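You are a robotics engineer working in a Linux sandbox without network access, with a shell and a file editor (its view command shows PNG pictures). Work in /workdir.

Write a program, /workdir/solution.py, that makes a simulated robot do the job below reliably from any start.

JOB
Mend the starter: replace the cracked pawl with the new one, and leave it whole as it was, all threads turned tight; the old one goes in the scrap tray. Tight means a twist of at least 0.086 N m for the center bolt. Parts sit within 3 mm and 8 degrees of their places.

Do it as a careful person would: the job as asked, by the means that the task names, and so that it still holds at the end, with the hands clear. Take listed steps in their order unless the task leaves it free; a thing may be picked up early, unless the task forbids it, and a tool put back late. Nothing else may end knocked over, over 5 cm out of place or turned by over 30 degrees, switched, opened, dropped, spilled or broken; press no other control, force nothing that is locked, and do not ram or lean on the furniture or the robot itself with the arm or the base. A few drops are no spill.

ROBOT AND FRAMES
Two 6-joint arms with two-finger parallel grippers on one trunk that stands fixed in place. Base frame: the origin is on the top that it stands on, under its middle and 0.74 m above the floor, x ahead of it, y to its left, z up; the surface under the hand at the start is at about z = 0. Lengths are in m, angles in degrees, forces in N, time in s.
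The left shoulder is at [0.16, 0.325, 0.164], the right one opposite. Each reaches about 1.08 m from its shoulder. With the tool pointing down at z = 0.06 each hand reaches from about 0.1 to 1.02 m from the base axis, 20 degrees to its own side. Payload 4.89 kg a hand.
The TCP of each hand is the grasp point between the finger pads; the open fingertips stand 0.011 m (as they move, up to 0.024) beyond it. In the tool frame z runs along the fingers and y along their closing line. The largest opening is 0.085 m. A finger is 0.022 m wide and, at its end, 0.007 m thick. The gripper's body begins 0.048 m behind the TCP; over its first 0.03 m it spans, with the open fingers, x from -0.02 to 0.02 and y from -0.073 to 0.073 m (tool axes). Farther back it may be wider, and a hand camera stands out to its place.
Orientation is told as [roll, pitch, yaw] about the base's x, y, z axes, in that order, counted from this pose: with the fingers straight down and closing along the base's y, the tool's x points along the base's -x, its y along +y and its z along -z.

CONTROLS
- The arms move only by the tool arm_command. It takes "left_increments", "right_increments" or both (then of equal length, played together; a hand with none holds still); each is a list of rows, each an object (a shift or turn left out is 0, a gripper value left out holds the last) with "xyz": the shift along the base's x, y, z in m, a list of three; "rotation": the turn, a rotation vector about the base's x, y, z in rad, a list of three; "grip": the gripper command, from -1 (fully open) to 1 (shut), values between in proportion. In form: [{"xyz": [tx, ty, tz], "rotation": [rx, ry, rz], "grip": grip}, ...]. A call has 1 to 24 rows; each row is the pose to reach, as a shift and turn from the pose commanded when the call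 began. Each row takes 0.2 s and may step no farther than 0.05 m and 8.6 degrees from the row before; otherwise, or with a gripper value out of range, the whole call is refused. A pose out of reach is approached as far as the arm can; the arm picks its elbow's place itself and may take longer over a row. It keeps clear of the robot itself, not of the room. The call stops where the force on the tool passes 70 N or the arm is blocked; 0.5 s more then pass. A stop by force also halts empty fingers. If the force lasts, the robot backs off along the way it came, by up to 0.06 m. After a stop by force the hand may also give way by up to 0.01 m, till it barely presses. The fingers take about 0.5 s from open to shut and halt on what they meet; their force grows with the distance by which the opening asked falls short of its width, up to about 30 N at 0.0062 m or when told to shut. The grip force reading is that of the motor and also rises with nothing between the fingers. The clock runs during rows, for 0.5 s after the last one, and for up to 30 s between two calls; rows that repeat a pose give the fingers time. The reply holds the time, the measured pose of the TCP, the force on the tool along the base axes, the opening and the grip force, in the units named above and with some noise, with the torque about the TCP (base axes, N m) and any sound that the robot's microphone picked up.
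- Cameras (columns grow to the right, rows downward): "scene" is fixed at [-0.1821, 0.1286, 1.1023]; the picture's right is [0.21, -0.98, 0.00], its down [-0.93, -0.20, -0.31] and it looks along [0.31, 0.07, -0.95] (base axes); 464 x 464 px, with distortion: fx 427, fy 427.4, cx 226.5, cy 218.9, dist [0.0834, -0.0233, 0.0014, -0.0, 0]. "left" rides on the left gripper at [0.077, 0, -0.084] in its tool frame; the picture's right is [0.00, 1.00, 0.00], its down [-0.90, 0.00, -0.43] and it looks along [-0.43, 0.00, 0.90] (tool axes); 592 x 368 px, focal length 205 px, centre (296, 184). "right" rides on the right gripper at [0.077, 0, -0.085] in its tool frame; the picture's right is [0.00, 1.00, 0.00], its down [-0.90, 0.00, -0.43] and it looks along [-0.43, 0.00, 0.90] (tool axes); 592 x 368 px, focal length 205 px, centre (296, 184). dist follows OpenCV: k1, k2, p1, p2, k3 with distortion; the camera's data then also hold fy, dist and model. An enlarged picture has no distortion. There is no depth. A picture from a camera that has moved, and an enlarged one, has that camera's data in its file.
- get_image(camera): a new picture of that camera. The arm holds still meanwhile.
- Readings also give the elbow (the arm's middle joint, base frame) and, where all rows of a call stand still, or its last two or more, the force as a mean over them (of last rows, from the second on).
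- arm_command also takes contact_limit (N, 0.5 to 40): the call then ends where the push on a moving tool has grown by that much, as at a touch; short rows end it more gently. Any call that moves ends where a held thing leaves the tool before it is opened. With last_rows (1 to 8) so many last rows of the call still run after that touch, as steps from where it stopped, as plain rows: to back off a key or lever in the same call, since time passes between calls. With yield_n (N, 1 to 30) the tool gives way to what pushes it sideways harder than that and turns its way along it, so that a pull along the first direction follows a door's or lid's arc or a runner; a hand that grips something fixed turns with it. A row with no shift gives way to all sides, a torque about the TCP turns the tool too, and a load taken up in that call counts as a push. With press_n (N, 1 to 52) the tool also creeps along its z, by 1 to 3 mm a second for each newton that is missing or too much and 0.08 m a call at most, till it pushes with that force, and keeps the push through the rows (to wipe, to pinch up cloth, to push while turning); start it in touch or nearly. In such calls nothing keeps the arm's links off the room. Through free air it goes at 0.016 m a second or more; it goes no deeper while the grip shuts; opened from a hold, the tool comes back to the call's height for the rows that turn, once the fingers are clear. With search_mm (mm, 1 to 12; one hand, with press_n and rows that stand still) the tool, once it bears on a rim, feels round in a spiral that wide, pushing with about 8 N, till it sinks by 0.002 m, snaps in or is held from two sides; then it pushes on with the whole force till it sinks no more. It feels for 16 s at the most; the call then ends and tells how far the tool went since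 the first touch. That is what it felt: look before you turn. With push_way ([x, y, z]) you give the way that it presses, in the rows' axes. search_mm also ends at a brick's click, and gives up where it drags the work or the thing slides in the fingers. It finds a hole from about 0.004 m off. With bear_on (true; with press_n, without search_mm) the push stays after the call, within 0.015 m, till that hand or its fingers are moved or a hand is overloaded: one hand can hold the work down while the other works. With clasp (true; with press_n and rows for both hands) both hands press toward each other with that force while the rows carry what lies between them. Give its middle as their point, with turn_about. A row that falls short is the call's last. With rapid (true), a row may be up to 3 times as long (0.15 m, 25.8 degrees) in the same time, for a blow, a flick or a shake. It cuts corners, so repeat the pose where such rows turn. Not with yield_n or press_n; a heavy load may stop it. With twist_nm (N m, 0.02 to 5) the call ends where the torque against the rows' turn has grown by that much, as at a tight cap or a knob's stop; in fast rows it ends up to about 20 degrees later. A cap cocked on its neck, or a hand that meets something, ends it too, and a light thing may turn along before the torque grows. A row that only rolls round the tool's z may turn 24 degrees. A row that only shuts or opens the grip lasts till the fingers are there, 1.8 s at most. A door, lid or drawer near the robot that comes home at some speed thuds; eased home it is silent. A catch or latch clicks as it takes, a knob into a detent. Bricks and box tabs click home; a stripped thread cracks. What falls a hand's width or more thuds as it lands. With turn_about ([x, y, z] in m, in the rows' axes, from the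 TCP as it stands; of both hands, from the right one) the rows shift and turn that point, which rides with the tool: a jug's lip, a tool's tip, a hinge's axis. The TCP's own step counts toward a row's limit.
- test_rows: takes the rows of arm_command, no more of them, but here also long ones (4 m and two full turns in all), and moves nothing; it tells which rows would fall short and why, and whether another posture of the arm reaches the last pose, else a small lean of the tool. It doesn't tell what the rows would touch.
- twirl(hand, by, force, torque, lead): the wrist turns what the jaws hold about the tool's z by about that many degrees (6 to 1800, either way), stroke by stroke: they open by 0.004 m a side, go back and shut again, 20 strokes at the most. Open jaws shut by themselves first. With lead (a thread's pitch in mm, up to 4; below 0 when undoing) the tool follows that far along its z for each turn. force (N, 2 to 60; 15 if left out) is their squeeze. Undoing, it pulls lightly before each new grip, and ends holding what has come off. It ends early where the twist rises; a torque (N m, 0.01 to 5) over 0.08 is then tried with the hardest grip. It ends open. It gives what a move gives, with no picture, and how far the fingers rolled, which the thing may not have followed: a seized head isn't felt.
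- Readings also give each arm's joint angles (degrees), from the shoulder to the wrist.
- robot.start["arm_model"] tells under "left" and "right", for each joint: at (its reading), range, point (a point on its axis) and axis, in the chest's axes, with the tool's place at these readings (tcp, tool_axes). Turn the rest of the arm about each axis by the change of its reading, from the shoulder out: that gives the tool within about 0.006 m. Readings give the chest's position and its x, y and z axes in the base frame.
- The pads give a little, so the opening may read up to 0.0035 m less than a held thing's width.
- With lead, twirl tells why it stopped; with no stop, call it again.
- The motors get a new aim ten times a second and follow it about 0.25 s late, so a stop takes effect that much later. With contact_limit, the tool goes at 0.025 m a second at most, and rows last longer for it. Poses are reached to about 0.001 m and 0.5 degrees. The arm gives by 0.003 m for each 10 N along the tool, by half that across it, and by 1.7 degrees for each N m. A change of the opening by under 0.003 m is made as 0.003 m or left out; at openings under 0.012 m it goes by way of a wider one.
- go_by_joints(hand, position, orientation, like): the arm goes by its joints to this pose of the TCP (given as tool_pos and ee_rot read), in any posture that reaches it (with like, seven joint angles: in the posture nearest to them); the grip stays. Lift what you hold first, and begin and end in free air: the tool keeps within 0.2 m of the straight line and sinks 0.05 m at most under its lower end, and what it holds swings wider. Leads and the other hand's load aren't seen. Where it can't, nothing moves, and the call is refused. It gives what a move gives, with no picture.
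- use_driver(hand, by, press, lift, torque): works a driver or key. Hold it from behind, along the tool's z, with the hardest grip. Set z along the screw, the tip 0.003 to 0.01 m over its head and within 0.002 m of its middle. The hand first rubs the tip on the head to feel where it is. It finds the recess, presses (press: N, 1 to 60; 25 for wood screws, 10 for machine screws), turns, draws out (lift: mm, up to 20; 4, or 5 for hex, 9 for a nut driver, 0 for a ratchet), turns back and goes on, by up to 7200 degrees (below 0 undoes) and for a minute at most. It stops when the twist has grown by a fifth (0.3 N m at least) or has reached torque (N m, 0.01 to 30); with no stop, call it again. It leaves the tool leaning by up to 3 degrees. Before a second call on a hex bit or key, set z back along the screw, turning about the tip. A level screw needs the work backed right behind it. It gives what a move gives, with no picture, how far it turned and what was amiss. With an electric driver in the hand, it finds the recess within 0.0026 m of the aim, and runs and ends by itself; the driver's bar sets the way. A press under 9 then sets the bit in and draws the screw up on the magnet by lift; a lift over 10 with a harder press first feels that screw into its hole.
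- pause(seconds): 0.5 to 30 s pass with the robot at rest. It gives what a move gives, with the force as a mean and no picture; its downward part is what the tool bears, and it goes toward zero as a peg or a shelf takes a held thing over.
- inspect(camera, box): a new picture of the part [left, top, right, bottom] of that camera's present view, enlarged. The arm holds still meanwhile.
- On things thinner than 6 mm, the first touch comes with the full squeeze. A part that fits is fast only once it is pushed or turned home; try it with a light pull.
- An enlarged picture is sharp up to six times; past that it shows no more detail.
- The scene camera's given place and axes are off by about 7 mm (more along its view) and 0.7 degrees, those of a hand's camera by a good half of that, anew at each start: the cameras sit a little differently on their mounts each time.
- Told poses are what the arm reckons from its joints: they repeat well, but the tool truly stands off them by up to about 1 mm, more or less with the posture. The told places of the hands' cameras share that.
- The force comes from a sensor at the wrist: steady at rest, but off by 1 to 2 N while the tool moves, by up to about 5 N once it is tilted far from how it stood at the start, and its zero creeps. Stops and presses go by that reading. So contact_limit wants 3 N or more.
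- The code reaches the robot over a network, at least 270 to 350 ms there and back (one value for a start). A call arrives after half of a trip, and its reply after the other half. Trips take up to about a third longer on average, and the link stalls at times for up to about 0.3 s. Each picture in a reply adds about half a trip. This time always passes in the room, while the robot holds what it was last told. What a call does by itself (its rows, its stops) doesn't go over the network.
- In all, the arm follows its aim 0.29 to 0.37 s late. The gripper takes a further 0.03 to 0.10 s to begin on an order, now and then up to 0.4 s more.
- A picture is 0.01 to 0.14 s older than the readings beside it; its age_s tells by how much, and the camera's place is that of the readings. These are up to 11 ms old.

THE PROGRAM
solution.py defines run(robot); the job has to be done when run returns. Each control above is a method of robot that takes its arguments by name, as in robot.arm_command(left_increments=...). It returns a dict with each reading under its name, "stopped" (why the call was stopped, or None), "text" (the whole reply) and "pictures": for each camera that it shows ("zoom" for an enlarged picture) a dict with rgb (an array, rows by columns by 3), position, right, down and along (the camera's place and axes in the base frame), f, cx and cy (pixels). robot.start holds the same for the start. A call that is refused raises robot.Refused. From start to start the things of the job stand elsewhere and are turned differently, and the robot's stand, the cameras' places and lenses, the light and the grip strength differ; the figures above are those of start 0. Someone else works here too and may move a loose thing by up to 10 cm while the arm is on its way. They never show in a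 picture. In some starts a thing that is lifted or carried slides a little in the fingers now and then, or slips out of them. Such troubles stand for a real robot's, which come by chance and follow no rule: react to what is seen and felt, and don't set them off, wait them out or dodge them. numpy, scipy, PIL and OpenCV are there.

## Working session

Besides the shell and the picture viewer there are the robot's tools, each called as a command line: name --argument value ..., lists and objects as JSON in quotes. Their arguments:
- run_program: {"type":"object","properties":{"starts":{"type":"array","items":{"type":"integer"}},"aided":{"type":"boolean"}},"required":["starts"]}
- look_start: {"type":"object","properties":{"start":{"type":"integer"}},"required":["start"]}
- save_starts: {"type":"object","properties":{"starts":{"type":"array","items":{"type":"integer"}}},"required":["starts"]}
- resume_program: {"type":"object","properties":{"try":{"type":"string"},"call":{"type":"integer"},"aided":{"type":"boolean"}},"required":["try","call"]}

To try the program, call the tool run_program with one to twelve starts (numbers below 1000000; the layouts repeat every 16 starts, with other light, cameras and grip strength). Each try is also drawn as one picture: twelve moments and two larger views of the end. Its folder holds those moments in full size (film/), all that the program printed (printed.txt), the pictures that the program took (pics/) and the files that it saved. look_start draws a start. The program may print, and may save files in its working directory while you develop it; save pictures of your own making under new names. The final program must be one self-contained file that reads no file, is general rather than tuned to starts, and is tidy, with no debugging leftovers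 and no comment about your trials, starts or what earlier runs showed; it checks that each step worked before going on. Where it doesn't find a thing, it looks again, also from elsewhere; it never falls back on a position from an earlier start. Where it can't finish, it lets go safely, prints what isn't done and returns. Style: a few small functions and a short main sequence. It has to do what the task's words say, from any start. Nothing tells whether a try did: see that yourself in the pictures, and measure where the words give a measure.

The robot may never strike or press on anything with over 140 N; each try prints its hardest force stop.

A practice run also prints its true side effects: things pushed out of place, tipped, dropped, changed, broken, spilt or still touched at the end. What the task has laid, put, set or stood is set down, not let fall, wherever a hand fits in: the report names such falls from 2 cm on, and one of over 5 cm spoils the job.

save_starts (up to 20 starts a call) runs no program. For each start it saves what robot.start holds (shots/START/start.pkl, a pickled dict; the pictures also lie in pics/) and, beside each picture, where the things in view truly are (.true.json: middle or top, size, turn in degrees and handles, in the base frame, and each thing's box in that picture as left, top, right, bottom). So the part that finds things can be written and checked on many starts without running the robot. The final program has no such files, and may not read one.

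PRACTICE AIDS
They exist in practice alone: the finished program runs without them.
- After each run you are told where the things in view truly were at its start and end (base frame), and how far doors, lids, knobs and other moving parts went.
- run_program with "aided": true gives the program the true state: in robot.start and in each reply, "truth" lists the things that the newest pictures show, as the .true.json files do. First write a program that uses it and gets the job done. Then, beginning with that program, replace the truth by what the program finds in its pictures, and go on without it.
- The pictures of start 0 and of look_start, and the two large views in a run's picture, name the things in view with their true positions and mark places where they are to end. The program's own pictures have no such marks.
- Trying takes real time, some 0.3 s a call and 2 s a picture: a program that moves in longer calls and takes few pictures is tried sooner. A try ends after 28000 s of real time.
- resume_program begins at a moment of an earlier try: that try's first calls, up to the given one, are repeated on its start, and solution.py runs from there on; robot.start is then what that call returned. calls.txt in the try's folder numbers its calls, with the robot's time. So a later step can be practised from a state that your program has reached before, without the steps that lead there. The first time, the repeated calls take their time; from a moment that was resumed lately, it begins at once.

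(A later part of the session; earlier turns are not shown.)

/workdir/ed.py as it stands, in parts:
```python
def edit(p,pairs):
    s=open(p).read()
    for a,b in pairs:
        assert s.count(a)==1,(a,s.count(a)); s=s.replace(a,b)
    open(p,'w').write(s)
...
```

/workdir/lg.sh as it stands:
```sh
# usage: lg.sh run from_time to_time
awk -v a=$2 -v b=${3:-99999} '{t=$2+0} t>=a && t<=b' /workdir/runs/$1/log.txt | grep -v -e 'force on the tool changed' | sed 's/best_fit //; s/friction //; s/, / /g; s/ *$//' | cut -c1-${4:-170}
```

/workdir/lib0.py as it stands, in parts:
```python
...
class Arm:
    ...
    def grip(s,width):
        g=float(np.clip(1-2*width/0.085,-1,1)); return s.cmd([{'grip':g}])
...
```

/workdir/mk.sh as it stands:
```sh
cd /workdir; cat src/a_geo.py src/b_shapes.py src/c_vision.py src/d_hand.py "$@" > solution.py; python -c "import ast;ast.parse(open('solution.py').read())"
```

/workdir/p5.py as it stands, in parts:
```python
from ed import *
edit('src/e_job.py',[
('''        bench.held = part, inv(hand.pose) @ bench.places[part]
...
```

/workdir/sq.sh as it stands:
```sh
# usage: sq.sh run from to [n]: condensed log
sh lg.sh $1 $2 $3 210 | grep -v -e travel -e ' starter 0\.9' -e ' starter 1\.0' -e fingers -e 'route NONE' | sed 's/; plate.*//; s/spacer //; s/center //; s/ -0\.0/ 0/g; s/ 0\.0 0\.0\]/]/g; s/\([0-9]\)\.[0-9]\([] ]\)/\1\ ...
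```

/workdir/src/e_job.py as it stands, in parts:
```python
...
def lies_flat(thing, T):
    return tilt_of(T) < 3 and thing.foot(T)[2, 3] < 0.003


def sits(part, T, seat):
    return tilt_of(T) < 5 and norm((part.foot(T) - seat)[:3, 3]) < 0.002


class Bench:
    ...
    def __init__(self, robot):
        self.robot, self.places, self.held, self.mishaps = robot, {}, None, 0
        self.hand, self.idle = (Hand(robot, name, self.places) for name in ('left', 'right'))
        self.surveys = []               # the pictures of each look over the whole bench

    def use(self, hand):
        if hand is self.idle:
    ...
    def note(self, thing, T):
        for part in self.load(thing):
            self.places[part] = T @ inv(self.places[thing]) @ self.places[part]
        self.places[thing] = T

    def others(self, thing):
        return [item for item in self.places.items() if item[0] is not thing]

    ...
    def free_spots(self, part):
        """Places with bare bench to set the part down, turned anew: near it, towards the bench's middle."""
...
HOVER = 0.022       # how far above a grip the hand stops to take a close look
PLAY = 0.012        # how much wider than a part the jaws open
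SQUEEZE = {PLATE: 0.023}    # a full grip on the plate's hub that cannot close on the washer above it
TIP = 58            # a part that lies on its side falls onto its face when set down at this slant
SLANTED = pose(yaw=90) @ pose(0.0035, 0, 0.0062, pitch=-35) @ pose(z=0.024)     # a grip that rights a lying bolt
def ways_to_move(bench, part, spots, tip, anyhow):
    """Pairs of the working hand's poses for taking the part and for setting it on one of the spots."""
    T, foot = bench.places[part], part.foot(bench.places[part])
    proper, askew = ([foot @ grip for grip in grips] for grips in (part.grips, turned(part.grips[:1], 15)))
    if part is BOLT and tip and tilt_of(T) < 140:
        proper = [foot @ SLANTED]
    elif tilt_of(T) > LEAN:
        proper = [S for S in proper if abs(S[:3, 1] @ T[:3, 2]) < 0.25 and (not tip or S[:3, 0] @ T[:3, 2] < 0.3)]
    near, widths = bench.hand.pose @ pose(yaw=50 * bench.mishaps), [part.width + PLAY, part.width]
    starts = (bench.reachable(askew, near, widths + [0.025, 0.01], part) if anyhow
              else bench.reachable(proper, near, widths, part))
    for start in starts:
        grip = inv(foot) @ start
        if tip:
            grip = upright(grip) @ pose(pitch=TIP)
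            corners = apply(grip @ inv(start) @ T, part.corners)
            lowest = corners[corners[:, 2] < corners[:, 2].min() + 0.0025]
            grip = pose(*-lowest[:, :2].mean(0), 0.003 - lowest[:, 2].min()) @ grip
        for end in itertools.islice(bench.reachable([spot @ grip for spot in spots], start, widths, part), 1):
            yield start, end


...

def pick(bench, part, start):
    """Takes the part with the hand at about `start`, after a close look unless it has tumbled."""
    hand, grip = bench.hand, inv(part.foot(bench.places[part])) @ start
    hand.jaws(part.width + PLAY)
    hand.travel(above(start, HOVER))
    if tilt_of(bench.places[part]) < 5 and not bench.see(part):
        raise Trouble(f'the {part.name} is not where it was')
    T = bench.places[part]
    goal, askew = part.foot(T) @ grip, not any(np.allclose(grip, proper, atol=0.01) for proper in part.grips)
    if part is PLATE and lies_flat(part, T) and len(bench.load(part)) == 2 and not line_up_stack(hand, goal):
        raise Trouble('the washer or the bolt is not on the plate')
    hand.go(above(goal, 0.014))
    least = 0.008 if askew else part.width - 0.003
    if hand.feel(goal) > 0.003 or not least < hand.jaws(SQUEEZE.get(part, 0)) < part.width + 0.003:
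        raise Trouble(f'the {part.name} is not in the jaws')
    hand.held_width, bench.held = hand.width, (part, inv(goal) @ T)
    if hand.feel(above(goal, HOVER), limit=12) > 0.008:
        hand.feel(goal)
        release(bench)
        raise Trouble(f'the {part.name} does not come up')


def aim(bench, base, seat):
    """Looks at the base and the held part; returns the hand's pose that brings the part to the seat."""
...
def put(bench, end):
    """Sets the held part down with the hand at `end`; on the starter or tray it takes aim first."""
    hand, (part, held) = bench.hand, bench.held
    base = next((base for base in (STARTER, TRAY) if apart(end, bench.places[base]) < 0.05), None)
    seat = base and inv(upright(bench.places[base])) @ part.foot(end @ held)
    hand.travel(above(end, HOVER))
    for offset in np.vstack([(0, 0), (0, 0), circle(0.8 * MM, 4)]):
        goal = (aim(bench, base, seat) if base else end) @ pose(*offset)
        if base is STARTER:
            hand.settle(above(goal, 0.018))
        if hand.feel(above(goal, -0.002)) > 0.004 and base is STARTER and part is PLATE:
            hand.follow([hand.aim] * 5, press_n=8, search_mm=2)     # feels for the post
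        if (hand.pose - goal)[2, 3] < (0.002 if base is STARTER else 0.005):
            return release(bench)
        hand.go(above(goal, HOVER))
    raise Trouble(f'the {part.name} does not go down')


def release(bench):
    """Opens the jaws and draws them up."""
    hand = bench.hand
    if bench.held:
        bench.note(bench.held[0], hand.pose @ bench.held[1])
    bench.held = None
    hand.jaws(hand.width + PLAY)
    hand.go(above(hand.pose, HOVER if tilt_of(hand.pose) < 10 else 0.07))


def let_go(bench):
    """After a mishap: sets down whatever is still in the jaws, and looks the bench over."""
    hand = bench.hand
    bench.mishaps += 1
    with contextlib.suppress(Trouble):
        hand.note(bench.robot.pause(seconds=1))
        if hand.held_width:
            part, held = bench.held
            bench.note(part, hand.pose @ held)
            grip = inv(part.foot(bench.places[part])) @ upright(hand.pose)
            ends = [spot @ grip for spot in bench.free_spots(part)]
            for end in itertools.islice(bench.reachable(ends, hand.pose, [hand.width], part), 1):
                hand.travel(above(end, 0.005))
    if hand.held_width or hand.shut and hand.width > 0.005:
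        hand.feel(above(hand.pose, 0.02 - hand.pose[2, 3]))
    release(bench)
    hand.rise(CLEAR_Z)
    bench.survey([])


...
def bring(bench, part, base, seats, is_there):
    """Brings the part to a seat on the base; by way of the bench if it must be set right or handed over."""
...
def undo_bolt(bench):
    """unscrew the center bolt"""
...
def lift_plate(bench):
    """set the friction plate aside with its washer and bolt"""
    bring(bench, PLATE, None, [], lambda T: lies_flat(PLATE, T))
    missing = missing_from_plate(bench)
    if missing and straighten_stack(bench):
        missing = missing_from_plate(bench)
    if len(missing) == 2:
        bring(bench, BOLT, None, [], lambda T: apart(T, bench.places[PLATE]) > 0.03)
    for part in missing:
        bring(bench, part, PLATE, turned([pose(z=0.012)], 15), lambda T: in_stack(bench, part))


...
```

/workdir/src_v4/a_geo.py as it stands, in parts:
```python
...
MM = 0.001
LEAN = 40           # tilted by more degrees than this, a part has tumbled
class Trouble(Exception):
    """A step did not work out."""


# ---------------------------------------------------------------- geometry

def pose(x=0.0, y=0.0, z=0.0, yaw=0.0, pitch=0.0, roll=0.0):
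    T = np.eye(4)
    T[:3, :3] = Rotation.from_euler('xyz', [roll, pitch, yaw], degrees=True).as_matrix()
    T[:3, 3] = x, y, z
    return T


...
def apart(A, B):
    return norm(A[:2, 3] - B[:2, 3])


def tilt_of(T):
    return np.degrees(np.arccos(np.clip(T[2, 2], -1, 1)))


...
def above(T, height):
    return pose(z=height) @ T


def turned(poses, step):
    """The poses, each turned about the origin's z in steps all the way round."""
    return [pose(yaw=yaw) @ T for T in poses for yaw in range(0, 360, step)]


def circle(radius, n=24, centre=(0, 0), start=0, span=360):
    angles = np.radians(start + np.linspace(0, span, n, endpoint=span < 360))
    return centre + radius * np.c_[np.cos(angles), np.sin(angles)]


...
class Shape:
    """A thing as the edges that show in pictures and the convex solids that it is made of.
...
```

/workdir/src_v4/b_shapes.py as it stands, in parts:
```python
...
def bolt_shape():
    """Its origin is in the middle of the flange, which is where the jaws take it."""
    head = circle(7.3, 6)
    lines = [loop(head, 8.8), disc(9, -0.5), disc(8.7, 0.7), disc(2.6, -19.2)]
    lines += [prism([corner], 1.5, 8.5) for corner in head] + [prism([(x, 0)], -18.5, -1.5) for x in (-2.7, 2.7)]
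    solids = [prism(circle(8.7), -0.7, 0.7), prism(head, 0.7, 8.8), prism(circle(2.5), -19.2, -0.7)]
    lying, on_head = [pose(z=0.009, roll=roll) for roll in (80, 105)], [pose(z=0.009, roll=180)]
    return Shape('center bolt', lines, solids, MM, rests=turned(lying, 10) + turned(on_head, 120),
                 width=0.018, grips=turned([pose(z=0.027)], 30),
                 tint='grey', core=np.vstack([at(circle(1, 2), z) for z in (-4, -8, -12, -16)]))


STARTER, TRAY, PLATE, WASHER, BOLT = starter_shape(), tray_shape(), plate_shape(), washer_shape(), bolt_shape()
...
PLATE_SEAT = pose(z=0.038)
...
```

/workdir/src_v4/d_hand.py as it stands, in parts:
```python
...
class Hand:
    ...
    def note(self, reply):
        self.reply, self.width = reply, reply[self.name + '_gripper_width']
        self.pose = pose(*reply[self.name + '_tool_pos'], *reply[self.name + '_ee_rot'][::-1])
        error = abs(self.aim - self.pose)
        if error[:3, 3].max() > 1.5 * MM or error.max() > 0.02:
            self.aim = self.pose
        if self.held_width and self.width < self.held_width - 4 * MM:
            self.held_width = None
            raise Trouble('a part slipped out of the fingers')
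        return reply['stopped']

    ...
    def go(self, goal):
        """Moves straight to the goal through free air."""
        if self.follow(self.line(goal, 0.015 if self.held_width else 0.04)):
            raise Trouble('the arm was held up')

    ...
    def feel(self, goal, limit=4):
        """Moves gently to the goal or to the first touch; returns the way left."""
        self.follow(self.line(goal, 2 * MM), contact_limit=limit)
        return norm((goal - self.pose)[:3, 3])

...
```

View /workdir/m.png

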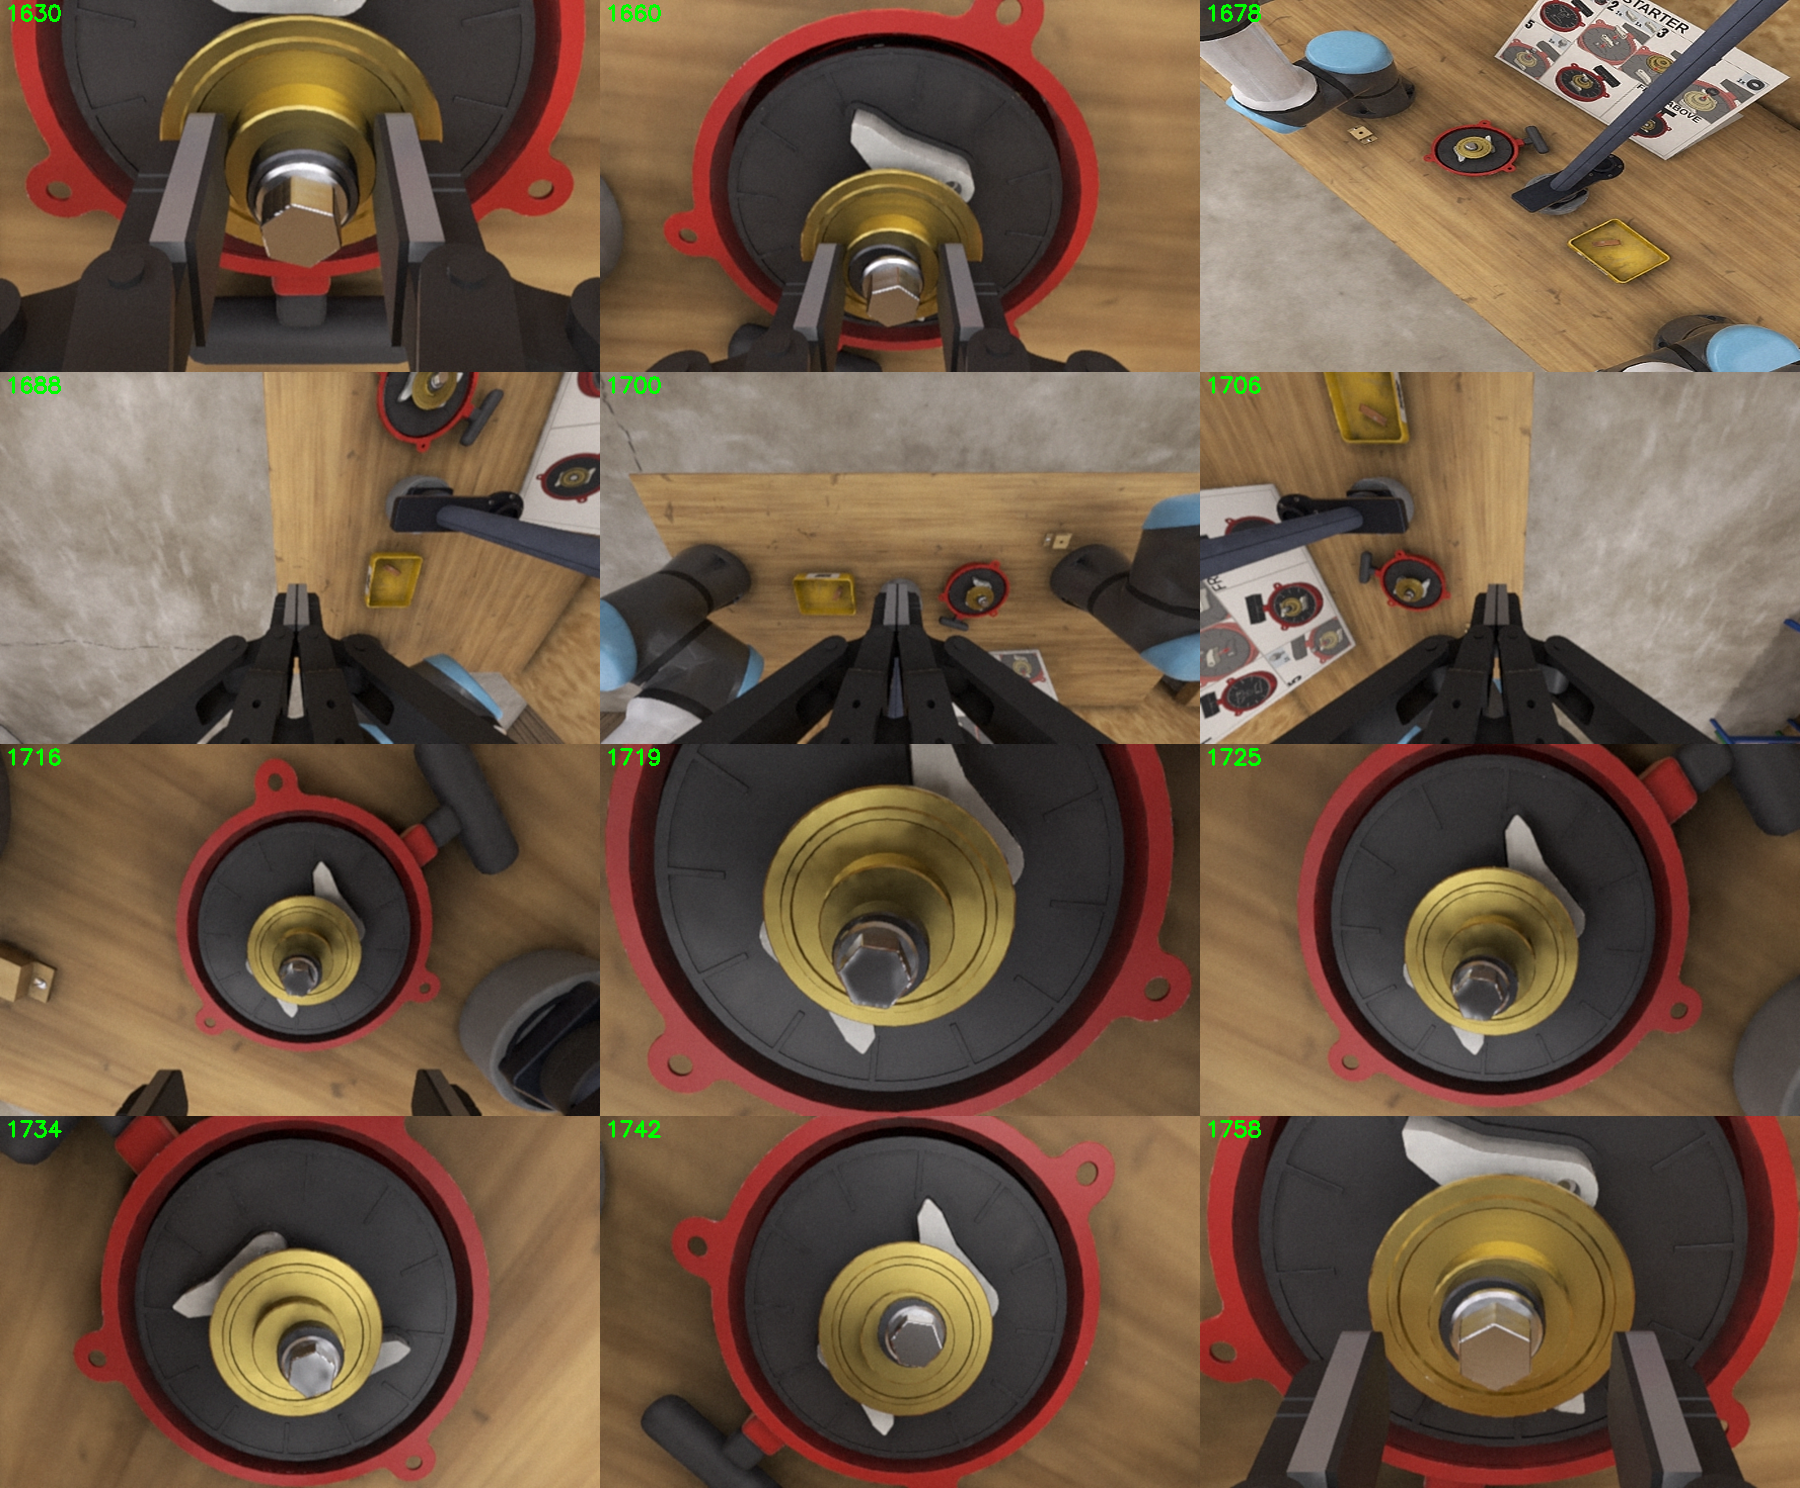

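```bash
cd /workdir; sh lg.sh 036_start26 650 1150 150 | grep -v -e fingers | sed 's/ | .*//' | awk '/route NONE/{n++; next} {if(n) print "   ("n" route NONE)"; n=0; print}' | head -75
```

```text
[362 653] TROUBLE DROP bolt [140 0 7] y-72 t69; washer [163 17 11] y150 t90; plate [40 165 39] y-139 t15; pawl [0 193 32] y-88 t0; pawl [35 -143 10] y
[370 671] travel left [270.3 860.0 329.8 90.0] tw 10 crowd 0.0
[375 680] travel right [220.4 0.6 329.8 -90.0] tw -142 crowd 0.0
[381 692] travel right [220.0 0.4 329.5 179.8] tw 128 crowd 0.0
[386 699] travel right [220.0 0.2 329.9 90.1] tw 38 crowd 0.0
[388 700] ===== refit_plate
[392 710] travel right [270.2 -860.5 330.2 -90.1] tw -10 crowd 0.0
[398 723] travel left [123.1 17.8 125.5 -179.9] tw -118 crowd 0.9
[400 724] v33 starter 0.26 [127.7 48.5 -0.0 -102.2 0.0 0.0]
[406 738] travel left [157.7 53.5 124.5 90.0] tw 145 crowd 5.9
[408 740] v34 starter 0.26 [187.7 44.2 -0.0 -148.0 0.0 -0.0]
[413 749] travel left [188.5 0.6 125.6 -30.1] tw 25 crowd 47.7
[415 750] v35 starter 0.28 [183.5 48.3 0.0 -40.2 0.0 0.0]
[415 750] v36 starter 0.88 [26.1 199.2 0.0 -87.7 -0.1 0.0]
[415 750] v37 starter 0.88 [29.5 198.1 -1.0 -88.4 -1.1 2.4]
[417 761] v38 plate 0.00 [35.6 176.9 171.4 2.1 0.1 0.0]
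[421 771] travel left [270.2 859.8 330.5 90.1] tw 10 crowd 0.0
[427 785] travel right [123.0 18.0 125.1 179.9] tw 116 crowd 0.9
[429 786] v39 plate 0.39 [156.4 6.3 7.0 160.5 0.0 15.0]
[434 794] travel right [158.3 53.2 125.0 90.2] tw 28 crowd 6.4
[436 795] v40 plate 0.39 [152.9 9.3 7.0 81.2 0.0 15.0]
[441 804] travel right [188.8 -0.1 125.1 -29.9] tw -85 crowd 51.0
[443 805] v41 plate 0.43 [153.7 13.6 7.0 0.5 0.0 15.0]
[443 805] v42 plate 0.47 [157.3 1.3 7.0 -42.8 -0.1 15.2]
[443 805] v43 plate 0.50 [158.6 -0.9 3.4 -80.5 -9.1 16.7]
   (5 route NONE)
[467 825] travel right [270.4 -860.3 329.8 -90.1] tw -10 crowd 0.0
   (5 route NONE)
[493 844] travel left [119.7 -113.2 125.1 29.8] tw 99 crowd 0.0
[495 845] v44 plate 0.42 [65.8 -129.0 11.0 120.3 0.0 15.0]
[500 852] travel left [107.1 -160.1 125.2 -60.0] tw 12 crowd 0.0
[502 854] v45 plate 0.43 [65.9 -130.0 11.0 120.9 0.0 15.0]
[507 861] travel left [59.5 -147.6 125.5 -149.8] tw -73 crowd 0.0
[509 862] v46 plate 0.45 [64.6 -126.3 11.0 79.6 -0.0 15.0]
[509 862] v47 plate 0.52 [66.0 -129.8 11.0 -39.4 0.0 14.8]
[509 862] v48 plate 0.52 [65.6 -130.1 9.4 79.7 1.4 13.4]
[515 877] travel left [150.1 139.1 124.9 -90.3] tw -45 crowd 0.0
[517 878] v49 plate 0.46 [124.4 181.5 12.0 0.0 0.1 0.0]
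[522 885] travel left [184.9 174.1 125.6 0.2] tw 34 crowd 0.0
[524 887] v50 plate 0.42 [120.1 190.5 32.9 121.9 0.0 15.0]
[529 894] travel left [149.9 209.3 124.8 90.2] tw 122 crowd 0.4
[531 895] v51 plate 0.50 [121.8 201.2 33.0 122.5 0.1 14.9]
[531 895] v52 plate 0.53 [121.8 200.9 33.0 80.5 0.0 15.1]
[531 895] v53 plate 0.55 [121.8 201.1 32.9 82.8 1.4 17.6]
[534 906] travel left [270.2 860.0 330.0 90.0] tw 10 crowd 0.0
[539 915] travel right [220.1 -0.3 330.2 -90.1] tw -142 crowd 0.0
[545 928] travel right [220.3 0.2 329.9 -180.0] tw 128 crowd 0.0
[550 934] travel right [220.3 0.0 330.2 89.9] tw 38 crowd 0.0
[556 947] travel right [269.6 -859.9 329.9 -90.2] tw -10 crowd 0.0
[562 960] travel left [122.9 17.8 125.3 179.9] tw -118 crowd 0.9
[564 962] v54 plate 0.46 [159.2 7.4 -0.0 0.1 -0.0 0.0]
[570 975] travel left [158.1 53.1 124.7 90.0] tw 145 crowd 6.4
[572 976] v55 plate 0.42 [155.5 -2.1 7.0 158.0 -0.0 15.0]
[577 985] travel left [188.2 0.3 125.1 -29.8] tw 26 crowd 47.3
[579 986] v56 plate 0.43 [153.4 10.7 6.9 39.0 -0.0 15.1]
[579 986] v57 plate 0.50 [158.4 4.3 7.0 161.6 0.0 15.2]
[579 986] v58 plate 0.50 [158.7 4.0 6.7 160.3 3.6 18.8]
   (5 route NONE)
[603 1007] travel left [270.6 860.2 329.9 90.0] tw 10 crowd 0.0
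   (5 route NONE)
[625 1015] TROUBLE there is no way for the arm bolt [140 0 7] y-72 t69; washer [163 17 11] y150 t90; plate [40 165 39] y-139 t15; pawl [0 193 32] y-88
[634 1030] travel right [219.5 -0.3 329.9 -89.9] tw -142 crowd 0.0
[640 1042] travel right [219.8 0.3 330.5 179.9] tw 128 crowd 0.0
[645 1049] travel right [220.0 0.0 330.1 89.8] tw 38 crowd 0.0
[647 1051] ===== refit_plate
[651 1060] travel right [270.3 -860.2 330.1 -90.0] tw -10 crowd 0.0
[657 1073] travel left [122.7 17.7 125.5 -179.9] tw -118 crowd 0.9
[659 1074] v59 starter 0.31 [127.6 48.9 -0.0 -101.3 -0.0 -0.0]
[665 1088] travel left [158.2 52.6 124.4 89.7] tw 144 crowd 7.1
[667 1090] v60 starter 0.25 [181.1 38.8 0.0 -119.7 0.0 -0.1]
[672 1099] travel left [188.4 0.8 124.9 -29.9] tw 25 crowd 48.2
[674 1100] v61 starter 0.26 [183.4 47.9 0.0 -57.4 -0.1 -0.0]
[674 1100] v62 starter 0.88 [25.5 199.2 0.0 -87.6 -0.1 0.1]
[674 1100] v63 starter 0.88 [29.3 198.1 -0.5 -88.5 -1.0 2.5]
[676 1114] v64 plate 0.00 [34.9 177.0 171.4 2.2 0.0 -0.0]
```

```bash
cd /workdir; sh sq.sh 036_start24 370 1330 75 | cut -c1-170
```

```text
[374] TROUBLE DROP bolt [147 74 43] y-43 t137; washer [149 52 45] y-66 t14
[420] ===== lift_plate
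[433] v12 plate 0.35 [154 28 59 37 0 0] | plate [151 44 38] y-68 t14;
[440] v13 plate 0.84 [151 41 32 -165 -0 15]
[449] v14 plate 0.86 [150 41 32 -163 -0 15]
[458] v15 plate 0.87 [150 41 32 -162 -0 14]
[458] v16 plate 0.90 [151 41 32 -163 -0 15]
[458] v17 plate 0.90 [151 41 32 169 5 12]
[458] plan plate () {} ([149 48 60 -163 -0 15] [130 135 28 151])
[477] feel left 11 at [149 48 72 -164 -0 15]
[477] TROUBLE the plate is not in the jaws bolt [147 74 42] y-41 t133; washer [149 52 45] y-66 t14
[527] ===== lift_plate
[538] v19 plate 0.86 [150 41 32 -165 -0 15]
[538] plan plate () {} ([149 48 59 -165 -0 15] [130 135 28 149])
[556] feel left 12 at [148 49 71 -165 -0 15]
[556] TROUBLE the plate is not in the jaws bolt [147 74 42] y-40 t132; washer [149 52 45] y-65 t14
[606] ===== lift_plate
[618] v21 plate 0.95 [150 41 32 -166 -0 15]
[618] plan plate () {} ([149 48 59 -166 -0 15] [130 135 28 149])
[635] feel left 12 at [149 48 71 -165 -0 14]
[635] TROUBLE the plate is not in the jaws bolt [147 74 42] y-42 t131; washer [149 51 46] y-65 t14
[685] ===== lift_plate
[697] v23 plate 0.94 [150 41 32 -166 -0 14]
[697] plan plate () {} ([149 48 59 -166 -0 14] [130 135 28 148])
[715] feel left 12 at [149 49 71 -166 -0 14]
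[715] TROUBLE the plate is not in the jaws bolt [148 74 42] y-43 t132; washer [149 51 46] y-65 t14
[764] ===== lift_plate
[776] v25 plate 0.92 [151 41 32 -167 -0 14]
[776] plan plate () {} ([149 48 59 42 7 -12] [130 135 28 117])
[790] feel left 0 at [149 48 59 42 7 -12]
[792] jaws 29 gf 19.5
[795] feel left 0 at [149 48 81 42 7 -12]
[809] feel left 1 at [130 135 28 117 0 0]
[813] v26 plate 0.92 [129 135 -1 -92 -0 0] | plate [130 136 6] y7 t0;
[814] v27 bolt 0.56 [129 129 19 -117 -0 0] | bolt [185 106 14] y177 t180;
[814] v28 washer 0.95 [124 136 14 -92 -0 0] | washer [125 137 15] y10 t0;
[833] feel left 0 at [130 136 27 27 0 -0]
[835] jaws 29 gf 32.4
[838] feel left 0 at [129 136 37 27 0 -0]
[840] jaws 20 gf 32.8
[843] feel left 0 at [130 136 46 27 0 -0]
[854] feel left 0 at [129 136 27 117 0 -0]
[856] jaws 29 gf 32.9
[859] feel left 0 at [129 136 36 117 0 0]
[862] jaws 20 gf 32.5
[865] feel left 0 at [129 135 46 117 0 0]
[878] v29 plate 0.89 [129 136 -0 1 0 -0] | plate [130 137 6] y8 t0;
[880] v30 bolt 0.61 [133 133 19 -28 0 -0] | bolt [185 106 14] y177 t180;
[880] v31 washer 0.99 [129 135 15 1 -0 -0] | washer [130 136 15] y12 t0;
[887] v32 plate 0.91 [129 136 -0 1 0 -0] | plate [130 137 6] y8 t0;
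[912] v33 bolt 0.64 [141 124 8 71 0 105] | bolt [185 106 14] y177 t180;
[912] v34 bolt 0.77 [184 104 10 -108 2 -169]
[955] v35 bolt 0.61 [39 9 8 -4 -0 -179]
[955] v36 bolt 0.62 [36 19 10 173 -13 99]
[994] v37 bolt 0.48 [119 -42 34 -32 -0 80]
[994] v38 bolt 0.50 [119 -43 30 -31 10 85] | bolt [185 106 14] y177 t180; (3s)
[1027] v39 bolt 0.48 [246 13 35 -121 0 180] | bolt [185 106 14] y177 t180;
[1027] v40 bolt 0.60 [246 18 25 114 8 177]
[1063] v41 bolt 0.45 [142 -55 35 -10 0 80]
[1063] v42 bolt 0.54 [123 -45 29 -29 0 89] | bolt [185 106 14] y177 t180; (3s)
[1094] v43 bolt 0.54 [180 -50 34 21 -0 104]
[1094] v44 bolt 0.59 [177 -51 30 19 2 104]
[1130] v45 bolt 0.64 [130 136 20 13 0 -0]
[1130] v46 bolt 0.69 [130 137 17 8 -10 -11]
[1171] v47 bolt 0.93 [184 104 9 -117 0 -179] | bolt [185 106 14] y177 t180; (4s)
[1171] v48 bolt 0.95 [184 104 9 -123 -0 -176] | bolt [185 106 14] y177 t180; (3s)
[1212] v49 bolt 0.94 [184 104 8 -127 -0 -179] | bolt [185 106 14] y177 t180;
[1212] v50 bolt 0.94 [184 104 8 -128 -0 -179] | bolt [185 106 14] y177 t180; (3s)
[1212] plan bolt () {'tip': True} ([184 104 27 113] [172 232 23 158 58 0])
[1281] feel left 0 at [185 105 26 112 0 0]
[1282] jaws 17 gf 32.5
[1286] feel left 0 at [185 104 49 112 -0 -0]
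[1299] feel left 0 at [172 232 21 158 58 0]
```

```bash
cd /workdir; sh sq.sh 036_start25 370 2000 90 | cut -c1-170
```

```text
[370] feel left 0 at [60 -163 66 20 0 -0]
[372] jaws 29 gf 20.1
[375] feel left 0 at [60 -163 88 20 0 -0]
[383] TROUBLE DROP bolt [129 -139 40] y-43 t105; washer [131 -141 41] y108 t105
[429] ===== lift_plate
[443] v12 plate 0.50 [92 -155 59 1 -0 0] | plate [100 -151 42] y122 t13;
[450] v13 plate 0.84 [98 -151 33 117 0 14]
[460] v14 plate 0.86 [98 -152 33 114 -0 14]
[469] v15 plate 0.99 [97 -151 33 119 0 14]
[469] v16 plate 0.92 [97 -151 33 119 0 14]
[469] v17 plate 0.97 [97 -151 35 87 3 12]
[469] plan plate () {} ([104 -150 63 -63 2 -12] [205 -120 28 -17])
[488] feel left 10 at [104 -149 73 -63 2 -12]
[488] TROUBLE the plate is not in the jaws bolt [130 -139 40] y-44 t104; washer [129 -141 41] y112 t97
[539] ===== lift_plate
[553] v19 plate 0.91 [97 -151 35 88 3 12] | plate [99 -151 42] y122 t13;
[553] plan plate () {} ([103 -149 63 177 -12 3] [205 -120 28 -136])
[573] feel left 0 at [104 -149 63 178 -12 3]
[574] jaws 29 gf 19.9
[578] feel left 0 at [103 -149 85 178 -12 3]
[589] feel left 9 at [205 -119 35 -136]
[593] feel left 9 at [204 -120 35 -136]
[598] feel left 9 at [205 -120 35 -136]
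[602] feel left 9 at [205 -120 35 -136]
[606] feel left 9 at [205 -119 35 -136]
[610] feel left 8 at [204 -119 35 -136]
[612] TROUBLE the plate does not go down bolt [140 -134 15] y-13 t169; washer [187 -123 4] y108 t0
[622] TROUBLE something is in the way bolt [140 -134 15] y-13 t169; washer [187 -123 4] y108 t0
[623] feel left 14 at [204 -105 34 -91 -0 0]
[667] ===== lift_plate
[678] v20 plate 0.85 [205 -105 0 -0 0 -0] | plate [206 -106 11] y-148 t10;
[688] v21 plate 0.91 [204 -106 6 153 -0 14]
[697] v22 plate 0.85 [204 -106 6 121 0 14]
[697] v23 plate 0.93 [204 -106 6 125 0 14]
[697] v24 plate 0.97 [204 -106 3 -165 -10 5]
[697] plan plate () {} ([209 -102 31 44 11 0] [220 -15 28 -30])
[722] feel left 0 at [209 -102 31 44 11 0]
[723] jaws 29 gf 19.5
[726] feel left 0 at [208 -102 53 44 11 1]
[740] feel left 1 at [220 -15 27 -31 0 0]
[744] v25 plate 0.98 [220 -15 -1 118 0 -0] | plate [220 -15 6] y136 t0;
[746] v26 bolt 0.47 [213 -16 19 122 0 -0] | bolt [140 -134 15] y-13 t169;
[746] v27 washer 0.32 [220 -15 14 118 0 -0] | washer [187 -124 4] y107 t0;
[765] feel left 0 at [219 -15 27 -121 0 0]
[766] jaws 29 gf 24.6
[770] feel left 0 at [219 -15 37 -121 0 0]
[775] feel left 0 at [219 -15 46 -121 0 0]
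[786] feel left 0 at [220 -15 27 -31 -0 0]
[788] jaws 29 gf 25.3
[791] feel left 0 at [219 -15 36 -31 -0 0]
[796] feel left 0 at [219 -15 46 -31 -0 0]
[807] v28 plate 0.94 [220 -15 -0 0 0 0] | plate [220 -16 6] y135 t0;
[810] v29 bolt 0.40 [214 -10 20 16 0 0] | bolt [140 -134 15] y-13 t169;
[810] v30 washer 0.45 [213 -12 15 0 0 0] | washer [187 -124 4] y107 t0;
[839] v31 bolt 0.40 [208 -32 8 -92 0 80] | bolt [140 -134 15] y-13 t169;
[839] v32 bolt 0.49 [220 -16 30 15 -3 -6]
[871] v33 bolt 0.40 [184 -125 9 -169 0 80]
[871] v34 bolt 0.50 [188 -122 5 16 -0 128]
[906] v35 bolt 0.52 [218 -14 20 53 0 0] | bolt [140 -134 15] y-13 t169; (3s)
[906] v36 bolt 0.59 [219 -13 17 16 5 24]
[938] v37 bolt 0.47 [121 -156 35 80 0 80] | bolt [140 -134 15] y-13 t169;
[938] v38 bolt 0.55 [121 -155 31 85 8 81]
[971] v39 bolt 0.66 [47 -163 34 -57 0 79]
[971] v40 bolt 0.75 [75 -152 28 107 -1 91]
[1011] v41 bolt 0.77 [139 -126 9 118 0 180]
[1011] v42 bolt 0.83 [140 -128 9 110 9 -175]
[1046] v43 bolt 0.45 [120 -145 35 97 0 79]
[1046] v44 bolt 0.66 [138 -133 9 92 4 -169]
[1124] v45 bolt 0.61 [121 -159 34 90 0 80]
[1124] v46 bolt 0.66 [121 -159 28 93 -2 81] | bolt [140 -134 15] y-13 t169; (3s)
[1157] v47 bolt 0.45 [182 -118 9 124 0 -180] | bolt [140 -134 15] y-13 t169;
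[1157] v48 bolt 0.45 [184 -121 6 117 13 178]
[1188] v49 bolt 0.55 [117 -154 34 -0 0 79]
[1188] v50 bolt 0.73 [139 -133 9 -5 10 174]
[1225] v51 bolt 0.64 [49 -170 34 50 0 80]
[1225] v52 bolt 0.72 [76 -152 31 108 10 85]
[1266] v53 bolt 0.75 [42 -161 35 -160 0 80]
[1266] v54 bolt 0.80 [45 -175 25 170 -16 111]
[1299] v55 bolt 0.56 [47 -165 35 59 0 80]
[1299] v56 bolt 0.58 [42 -164 29 -69 4 97]
[1348] TROUBLE the bolt is not to be found bolt [140 -134 15] y-13 t169; washer [187 -124 4] y107 t0
[1394] ===== lift_plate
[1402] v57 plate 0.96 [219 -15 -0 0 0 0] | plate [220 -16 6] y135 t0;
[1404] v58 bolt 0.43 [215 -9 20 -2 0 0] | bolt [140 -134 15] y-13 t169;
[1404] v59 washer 0.38 [222 -9 15 0 0 0] | washer [187 -124 4] y107 t0;
[1420] v61 bolt 0.50 [43 -170 25 173 -16 111] | bolt [140 -134 15] y-13 t169;
[1446] v62 bolt 0.74 [77 -160 34 119 0 80]
[1446] v63 bolt 0.77 [75 -153 31 104 -8 92]
[1479] v64 bolt 0.48 [182 -118 9 121 0 -180] | bolt [140 -134 15] y-13 t169; (3s)
[1479] v65 bolt 0.46 [185 -121 7 -123 -8 -170]
```

```bash
cd /workdir; awk '{t=$2+0} t>=986 && t<=1030' runs/036_start26/log.txt | cut -c1-130; sh sq.sh 036_start23 370 900 30 | cut -c1-170
```

```text
[579 986] best_fit v56 friction plate 0.43 [153.4, 10.7, 6.9, 39.0, -0.0, 15.1] | plate [40, 165, 39] y-139 t15; 
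[579 986] best_fit v57 friction plate 0.50 [158.4, 4.3, 7.0, 161.6, 0.0, 15.2] | plate [40, 165, 39] y-139 t15; 
[579 986] best_fit v58 friction plate 0.50 [158.7, 4.0, 6.7, 160.3, 3.6, 18.8] | plate [40, 165, 39] y-139 t15; 
[583 986] route NONE left [34.0, 239.0, 125.0, -90.0] 
[587 986] route NONE left [64.3, 291.5, 125.0, 30.0] 
[591 986] route NONE left [16.5, 304.3, 125.0, 120.0] 
[595 986] route NONE left [51.5, 304.3, 125.0, 60.0] 
[599 986] route NONE left [34.0, 309.0, 125.0, 90.0] 
[603 1007] travel left [270.6, 860.2, 329.9, 90.0] tw 10 crowd 0.0 
[607 1007] route NONE right [64.3, 291.5, 125.0, 30.0] 
[611 1007] route NONE right [51.5, 304.3, 125.0, 60.0] 
[615 1007] route NONE right [34.0, 309.0, 125.0, 90.0] 
[619 1007] route NONE right [16.5, 304.3, 125.0, 120.0] 
[625 1015] route NONE right [3.7, 291.5, 125.0, 150.0] 
[625 1015] TROUBLE there is no way for the arm bolt [140, 0, 7] y-72 t69; washer [163, 17, 11] y150 t90; plate [40, 165, 39] y-139
[634 1030] travel right [219.5, -0.3, 329.9, -89.9] tw -142 crowd 0.0 
[370] v10 plate 0.99 [53 -182 38 18 -0 -0] | plate [53 -182 44] y138 t0;
[375] feel left 0 at [53 -182 66 18 -0 0]
[377] jaws 30 gf 25.1
[380] feel left 0 at [54 -182 87 18 -0 0]
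[385]    SOUND heard: thud thud
[388] TROUBLE DROP bolt [199 -138 10] y-75 t105; washer [148 -97 -729] y23 t90
[435] ===== lift_plate
[449] v12 plate 0.37 [69 -170 59 11 -0 0] | plate [89 -165 41] y129 t23;
[456] v13 plate 0.85 [87 -164 32 118 0 15]
[466] v14 plate 0.76 [88 -166 33 117 -0 15]
[476] v15 plate 0.89 [86 -165 33 118 0 15]
[476] v16 plate 0.87 [86 -165 33 119 0 15]
[476] v17 plate 0.97 [87 -165 35 86 10 20]
[476] plan plate () {} ([97 -161 62 -93 -10 -20] [160 -60 28 -168])
[496] feel left 0 at [97 -160 62 -93 -10 -20]
[499] jaws 29 gf 25.4
[502] feel left 0 at [97 -161 84 -93 -10 -20]
[516] feel left 2 at [160 -60 28 -168 -0 -0]
[520] v18 plate 0.98 [159 -60 0 11 0 0] | plate [160 -60 6] y57 t0;
[522] v19 bolt 0.35 [164 -54 20 10 0 0] | bolt [199 -138 10] y-75 t105;
[522] v20 washer 0.26 [159 -60 15 11 0 0] | washer [146 -98 -729] y23 t90;
[554] v21 bolt 0.22 [159 -62 20 48 0 0] | bolt [199 -138 10] y-75 t105; (3s)
[554] v22 bolt 0.42 [160 -60 34 20 2 -2]
[588] v23 bolt 0.83 [195 -140 8 -50 0 105] | bolt [199 -138 10] y-75 t105;
[588] v24 bolt 0.84 [195 -140 8 -50 1 105] | bolt [199 -138 10] y-75 t105; (3s)
[602] v25 plate 0.99 [160 -60 -0 1 -0 0] | plate [160 -60 6] y57 t0;
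[632] v26 washer 0.60 [154 -43 3 1 0 -0] | washer [146 -98 -729] y23 t90;
[632] v27 washer 0.60 [151 -47 9 43 -2 32]
[664] v28 washer 0.59 [202 -138 10 -142 0 90]
[664] v29 washer 0.52 [196 -141 14 -148 -0 103]
```

```bash
cd /workdir; cat > p6.py <<'E'
from ed import *
edit('src/a_geo.py',[
('''    """A step did not work out."""
''','''    """A step did not work out."""


class Stuck(Trouble):
    """A part does not come free."""
''')])
edit('src/b_shapes.py',[
('''    lying, on_head = [pose(z=0.009, roll=roll) for roll in (80, 105)], [pose(z=0.009, roll=180)]
    return Shape('center bolt', lines, solids, MM, rests=turned(lying, 10) + turned(on_head, 120),''',
'''    lying, on_end = [pose(z=0.009, roll=roll) for roll in (80, 105)], [pose(z=0.009, roll=180), pose(z=0.0192)]
    return Shape('center bolt', lines, solids, MM, rests=turned(lying, 10) + turned(on_end, 140),''')])
edit('src/d_hand.py',[
('''        self.reply, self.width = reply, reply[self.name + '_gripper_width']
''','''        self.reply, self.width = reply, reply[self.name + '_gripper_width']
        self.burden = -reply[self.name + '_force'][2]
''')])
edit('src/e_job.py',[
('''        self.surveys = []               # the pictures of each look over the whole bench
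''','''        self.surveys = []               # the pictures of each look over the whole bench
        self.misses = []                # the grips that failed since a part was last taken
'''),
('''TIP = 58 ''','''HEAVY = 4.5         # N: more than any part weighs, less than the starter
TIP = 58 '''),
('''    elif tilt_of(T) > LEAN:
        proper = [S for S in proper if abs(S[:3, 1] @ T[:3, 2]) < 0.25 and (not tip or S[:3, 0] @ T[:3, 2] < 0.3)]
    near, widths = bench.hand.pose @ pose(yaw=50 * bench.mishaps), [part.width + PLAY, part.width]
''','''    elif tilt_of(T) > LEAN:
        proper = [S for S in proper if abs(S[:3, 1] @ T[:3, 2]) < 0.25 and (not tip or S[:3, 0] @ T[:3, 2] < 0.3)]
    elif part is BOLT:
        proper = [S @ pose(z=0.013) for S in proper]
    proper, askew = ([S for S in grips if not bench.has_missed(S)] or grips for grips in (proper, askew))
    near, widths = bench.hand.pose, [part.width + PLAY, part.width]
'''),
('''    def others(self, thing):''','''    def has_missed(self, grip):
        return any(apart(grip, miss) < 0.006 and abs(grip[:3, 1] @ miss[:3, 1]) > 0.8 for miss in self.misses)

    def others(self, thing):'''),
('''def pick(bench, part, start):''','''def lift(bench, height, tare):
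    """Raises the held part; lets it go again if it sticks or takes the starter along."""
    hand, part, low = bench.hand, bench.held[0], bench.hand.pose
    if hand.feel(above(hand.aim, height), limit=12) > 0.008 or hand.burden - tare > HEAVY:
        hand.feel(low)
        release(bench)
        raise Stuck(f'the {part.name} does not come up')


def pick(bench, part, start):'''),
('''    if part is PLATE and lies_flat(part, T) and len''','''    tare = hand.burden
    bench.misses.append(goal)
    if part is PLATE and lies_flat(part, T) and len'''),
('''    if hand.feel(above(goal, HOVER), limit=12) > 0.008:
        hand.feel(goal)
        release(bench)
        raise Trouble(f'the {part.name} does not come up')
''','''    lift(bench, HOVER, tare)
    bench.misses.clear()
'''),
('''    for offset in np.vstack([(0, 0), (0, 0), circle(0.8 * MM, 4)]):
        goal = (aim(bench, base, seat) if base else end) @ pose(*offset)
''','''    for offset in np.vstack([(0, 0), (0, 0), circle(0.8 * MM, 4)])[:6 if base else 1]:
        goal, tare = (aim(bench, base, seat) if base else end) @ pose(*offset), hand.burden
'''),
('''        hand.go(above(goal, HOVER))
    raise Trouble(f'the {part.name} does not go down')''','''        lift(bench, HOVER - (hand.pose - goal)[2, 3], tare)
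    raise Trouble(f'the {part.name} does not go down')'''),
('''        bench.note(bench.held[0], hand.pose @ bench.held[1])
''','''        T = hand.pose @ bench.held[1]
        bench.note(bench.held[0], above(T, min(0.04 - T[2, 3], 0)))     # a part that slipped is not in mid-air
'''),
('''            ends = [spot @ grip for spot in bench.free_spots(part)]
''','''            ends = [spot @ grip for spot in bench.free_spots(part) if apart(spot, hand.pose) > 0.05]
'''),
('''    bring(bench, PLATE, None, [], lambda T: lies_flat(PLATE, T))
    missing''','''    try:
        bring(bench, PLATE, None, [], lambda T: lies_flat(PLATE, T))
    except Stuck:
        if sits(PLATE, bench.places[PLATE], bench.places[STARTER] @ PLATE_SEAT):
            undo_bolt(bench)
        raise
    missing'''),
])
E
python p6.py; sh mk.sh src/e_job.py; awk 'length>120' solution.py | wc -l; cp solution_035.py solution.py; grep -n "best_fit v[0-9]* center bolt" runs/036_start20/log.txt | cut -c1-150 | sed -n 1,24p
```

```text
0
57:[148 377] best_fit v12 center bolt 0.91 [234.4, 15.5, 20.2, -2.3, 0.3, 0.1] | bolt [235, 15, 15] y-2 t0; 
133:[393 676] best_fit v32 center bolt 0.48 [238.4, 13.4, 20.2, -10.9, 0.2, 0.0] | bolt [201, 134, 40] y29 t0; 
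148:[432 738] best_fit v35 center bolt 0.48 [237.5, 13.3, 20.2, -14.6, 0.0, 0.0] | bolt [201, 134, 40] y29 t0; 
155:[460 771] best_fit v38 center bolt 0.59 [253.7, 16.4, 8.9, 94.2, 0.0, 79.9] | bolt [201, 134, 40] y29 t0; (3s)
156:[460 771] best_fit v39 center bolt 0.68 [232.7, 14.1, 18.3, 46.0, 2.2, 1.3] | bolt [201, 134, 40] y29 t0; (3s)
160:[481 803] best_fit v40 center bolt 0.51 [252.1, 23.0, 8.9, 116.5, 0.1, 80.1] | bolt [201, 134, 40] y29 t0; 
161:[481 803] best_fit v41 center bolt 0.68 [239.7, 33.9, 1.1, 166.9, 2.1, 92.7] | bolt [201, 134, 40] y29 t0; (3s)
165:[502 834] best_fit v42 center bolt 0.49 [233.4, 125.6, 34.9, -100.9, -0.0, 80.3] | bolt [201, 134, 40] y29 t0; 
166:[502 834] best_fit v43 center bolt 0.55 [234.2, 124.7, 30.6, -89.1, -12.5, 93.5] | bolt [201, 134, 40] y29 t0; 
187:[591 897] best_fit v44 center bolt 0.67 [188.9, 200.3, 34.8, 149.2, -0.0, 105.0] | bolt [201, 134, 40] y29 t0; 
188:[591 897] best_fit v45 center bolt 0.70 [190.8, 198.5, 30.1, 153.3, 7.9, 87.8] | bolt [201, 134, 40] y29 t0; 
199:[637 934] best_fit v46 center bolt 0.52 [29.6, -22.9, 9.1, -111.9, -0.1, 180.0] | bolt [201, 134, 40] y29 t0; 
200:[637 934] best_fit v47 center bolt 0.53 [42.3, -13.4, 11.8, 81.4, 8.3, 81.5] | bolt [201, 134, 40] y29 t0; 
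204:[659 976] best_fit v48 center bolt 0.69 [171.9, 137.2, 34.9, 74.8, 0.0, 80.0] | bolt [201, 134, 40] y29 t0; 
205:[659 976] best_fit v49 center bolt 0.77 [172.0, 137.2, 29.6, 72.1, 5.1, 88.5] | bolt [201, 134, 40] y29 t0; 
209:[680 1014] best_fit v50 center bolt 0.78 [232.3, 113.1, 34.9, -112.4, 0.0, 80.0] | bolt [201, 134, 40] y29 t0; 
210:[680 1014] best_fit v51 center bolt 0.82 [231.1, 116.9, 30.1, -100.9, 2.8, 64.7] | bolt [201, 134, 40] y29 t0; 
218:[722 1088] best_fit v52 center bolt 0.63 [232.9, 14.0, 20.0, 45.2, 0.3, 0.1] | bolt [201, 134, 40] y29 t0; 
219:[722 1088] best_fit v53 center bolt 0.73 [253.9, 19.6, 1.3, 104.3, -6.4, 91.5] | bolt [201, 134, 40] y29 t0; (3s)
223:[743 1120] best_fit v54 center bolt 0.50 [252.0, 22.9, 8.7, 118.0, -0.0, 80.1] | bolt [201, 134, 40] y29 t0; (3s)
224:[743 1120] best_fit v55 center bolt 0.63 [232.8, 13.4, 21.4, 48.0, 8.6, 6.3] | bolt [201, 134, 40] y29 t0; (3s)
228:[764 1152] best_fit v56 center bolt 0.47 [235.4, 124.4, 34.8, -98.3, -0.1, 104.8] | bolt [201, 134, 40] y29 t0; 
229:[764 1152] best_fit v57 center bolt 0.55 [235.3, 124.9, 32.3, -82.0, -4.4, 57.8] | bolt [201, 134, 40] y29 t0; 
233:[785 1183] best_fit v58 center bolt 0.51 [190.3, 196.2, 35.0, 140.8, -0.0, 105.0] | bolt [201, 134, 40] y29 t0; (3s)
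```

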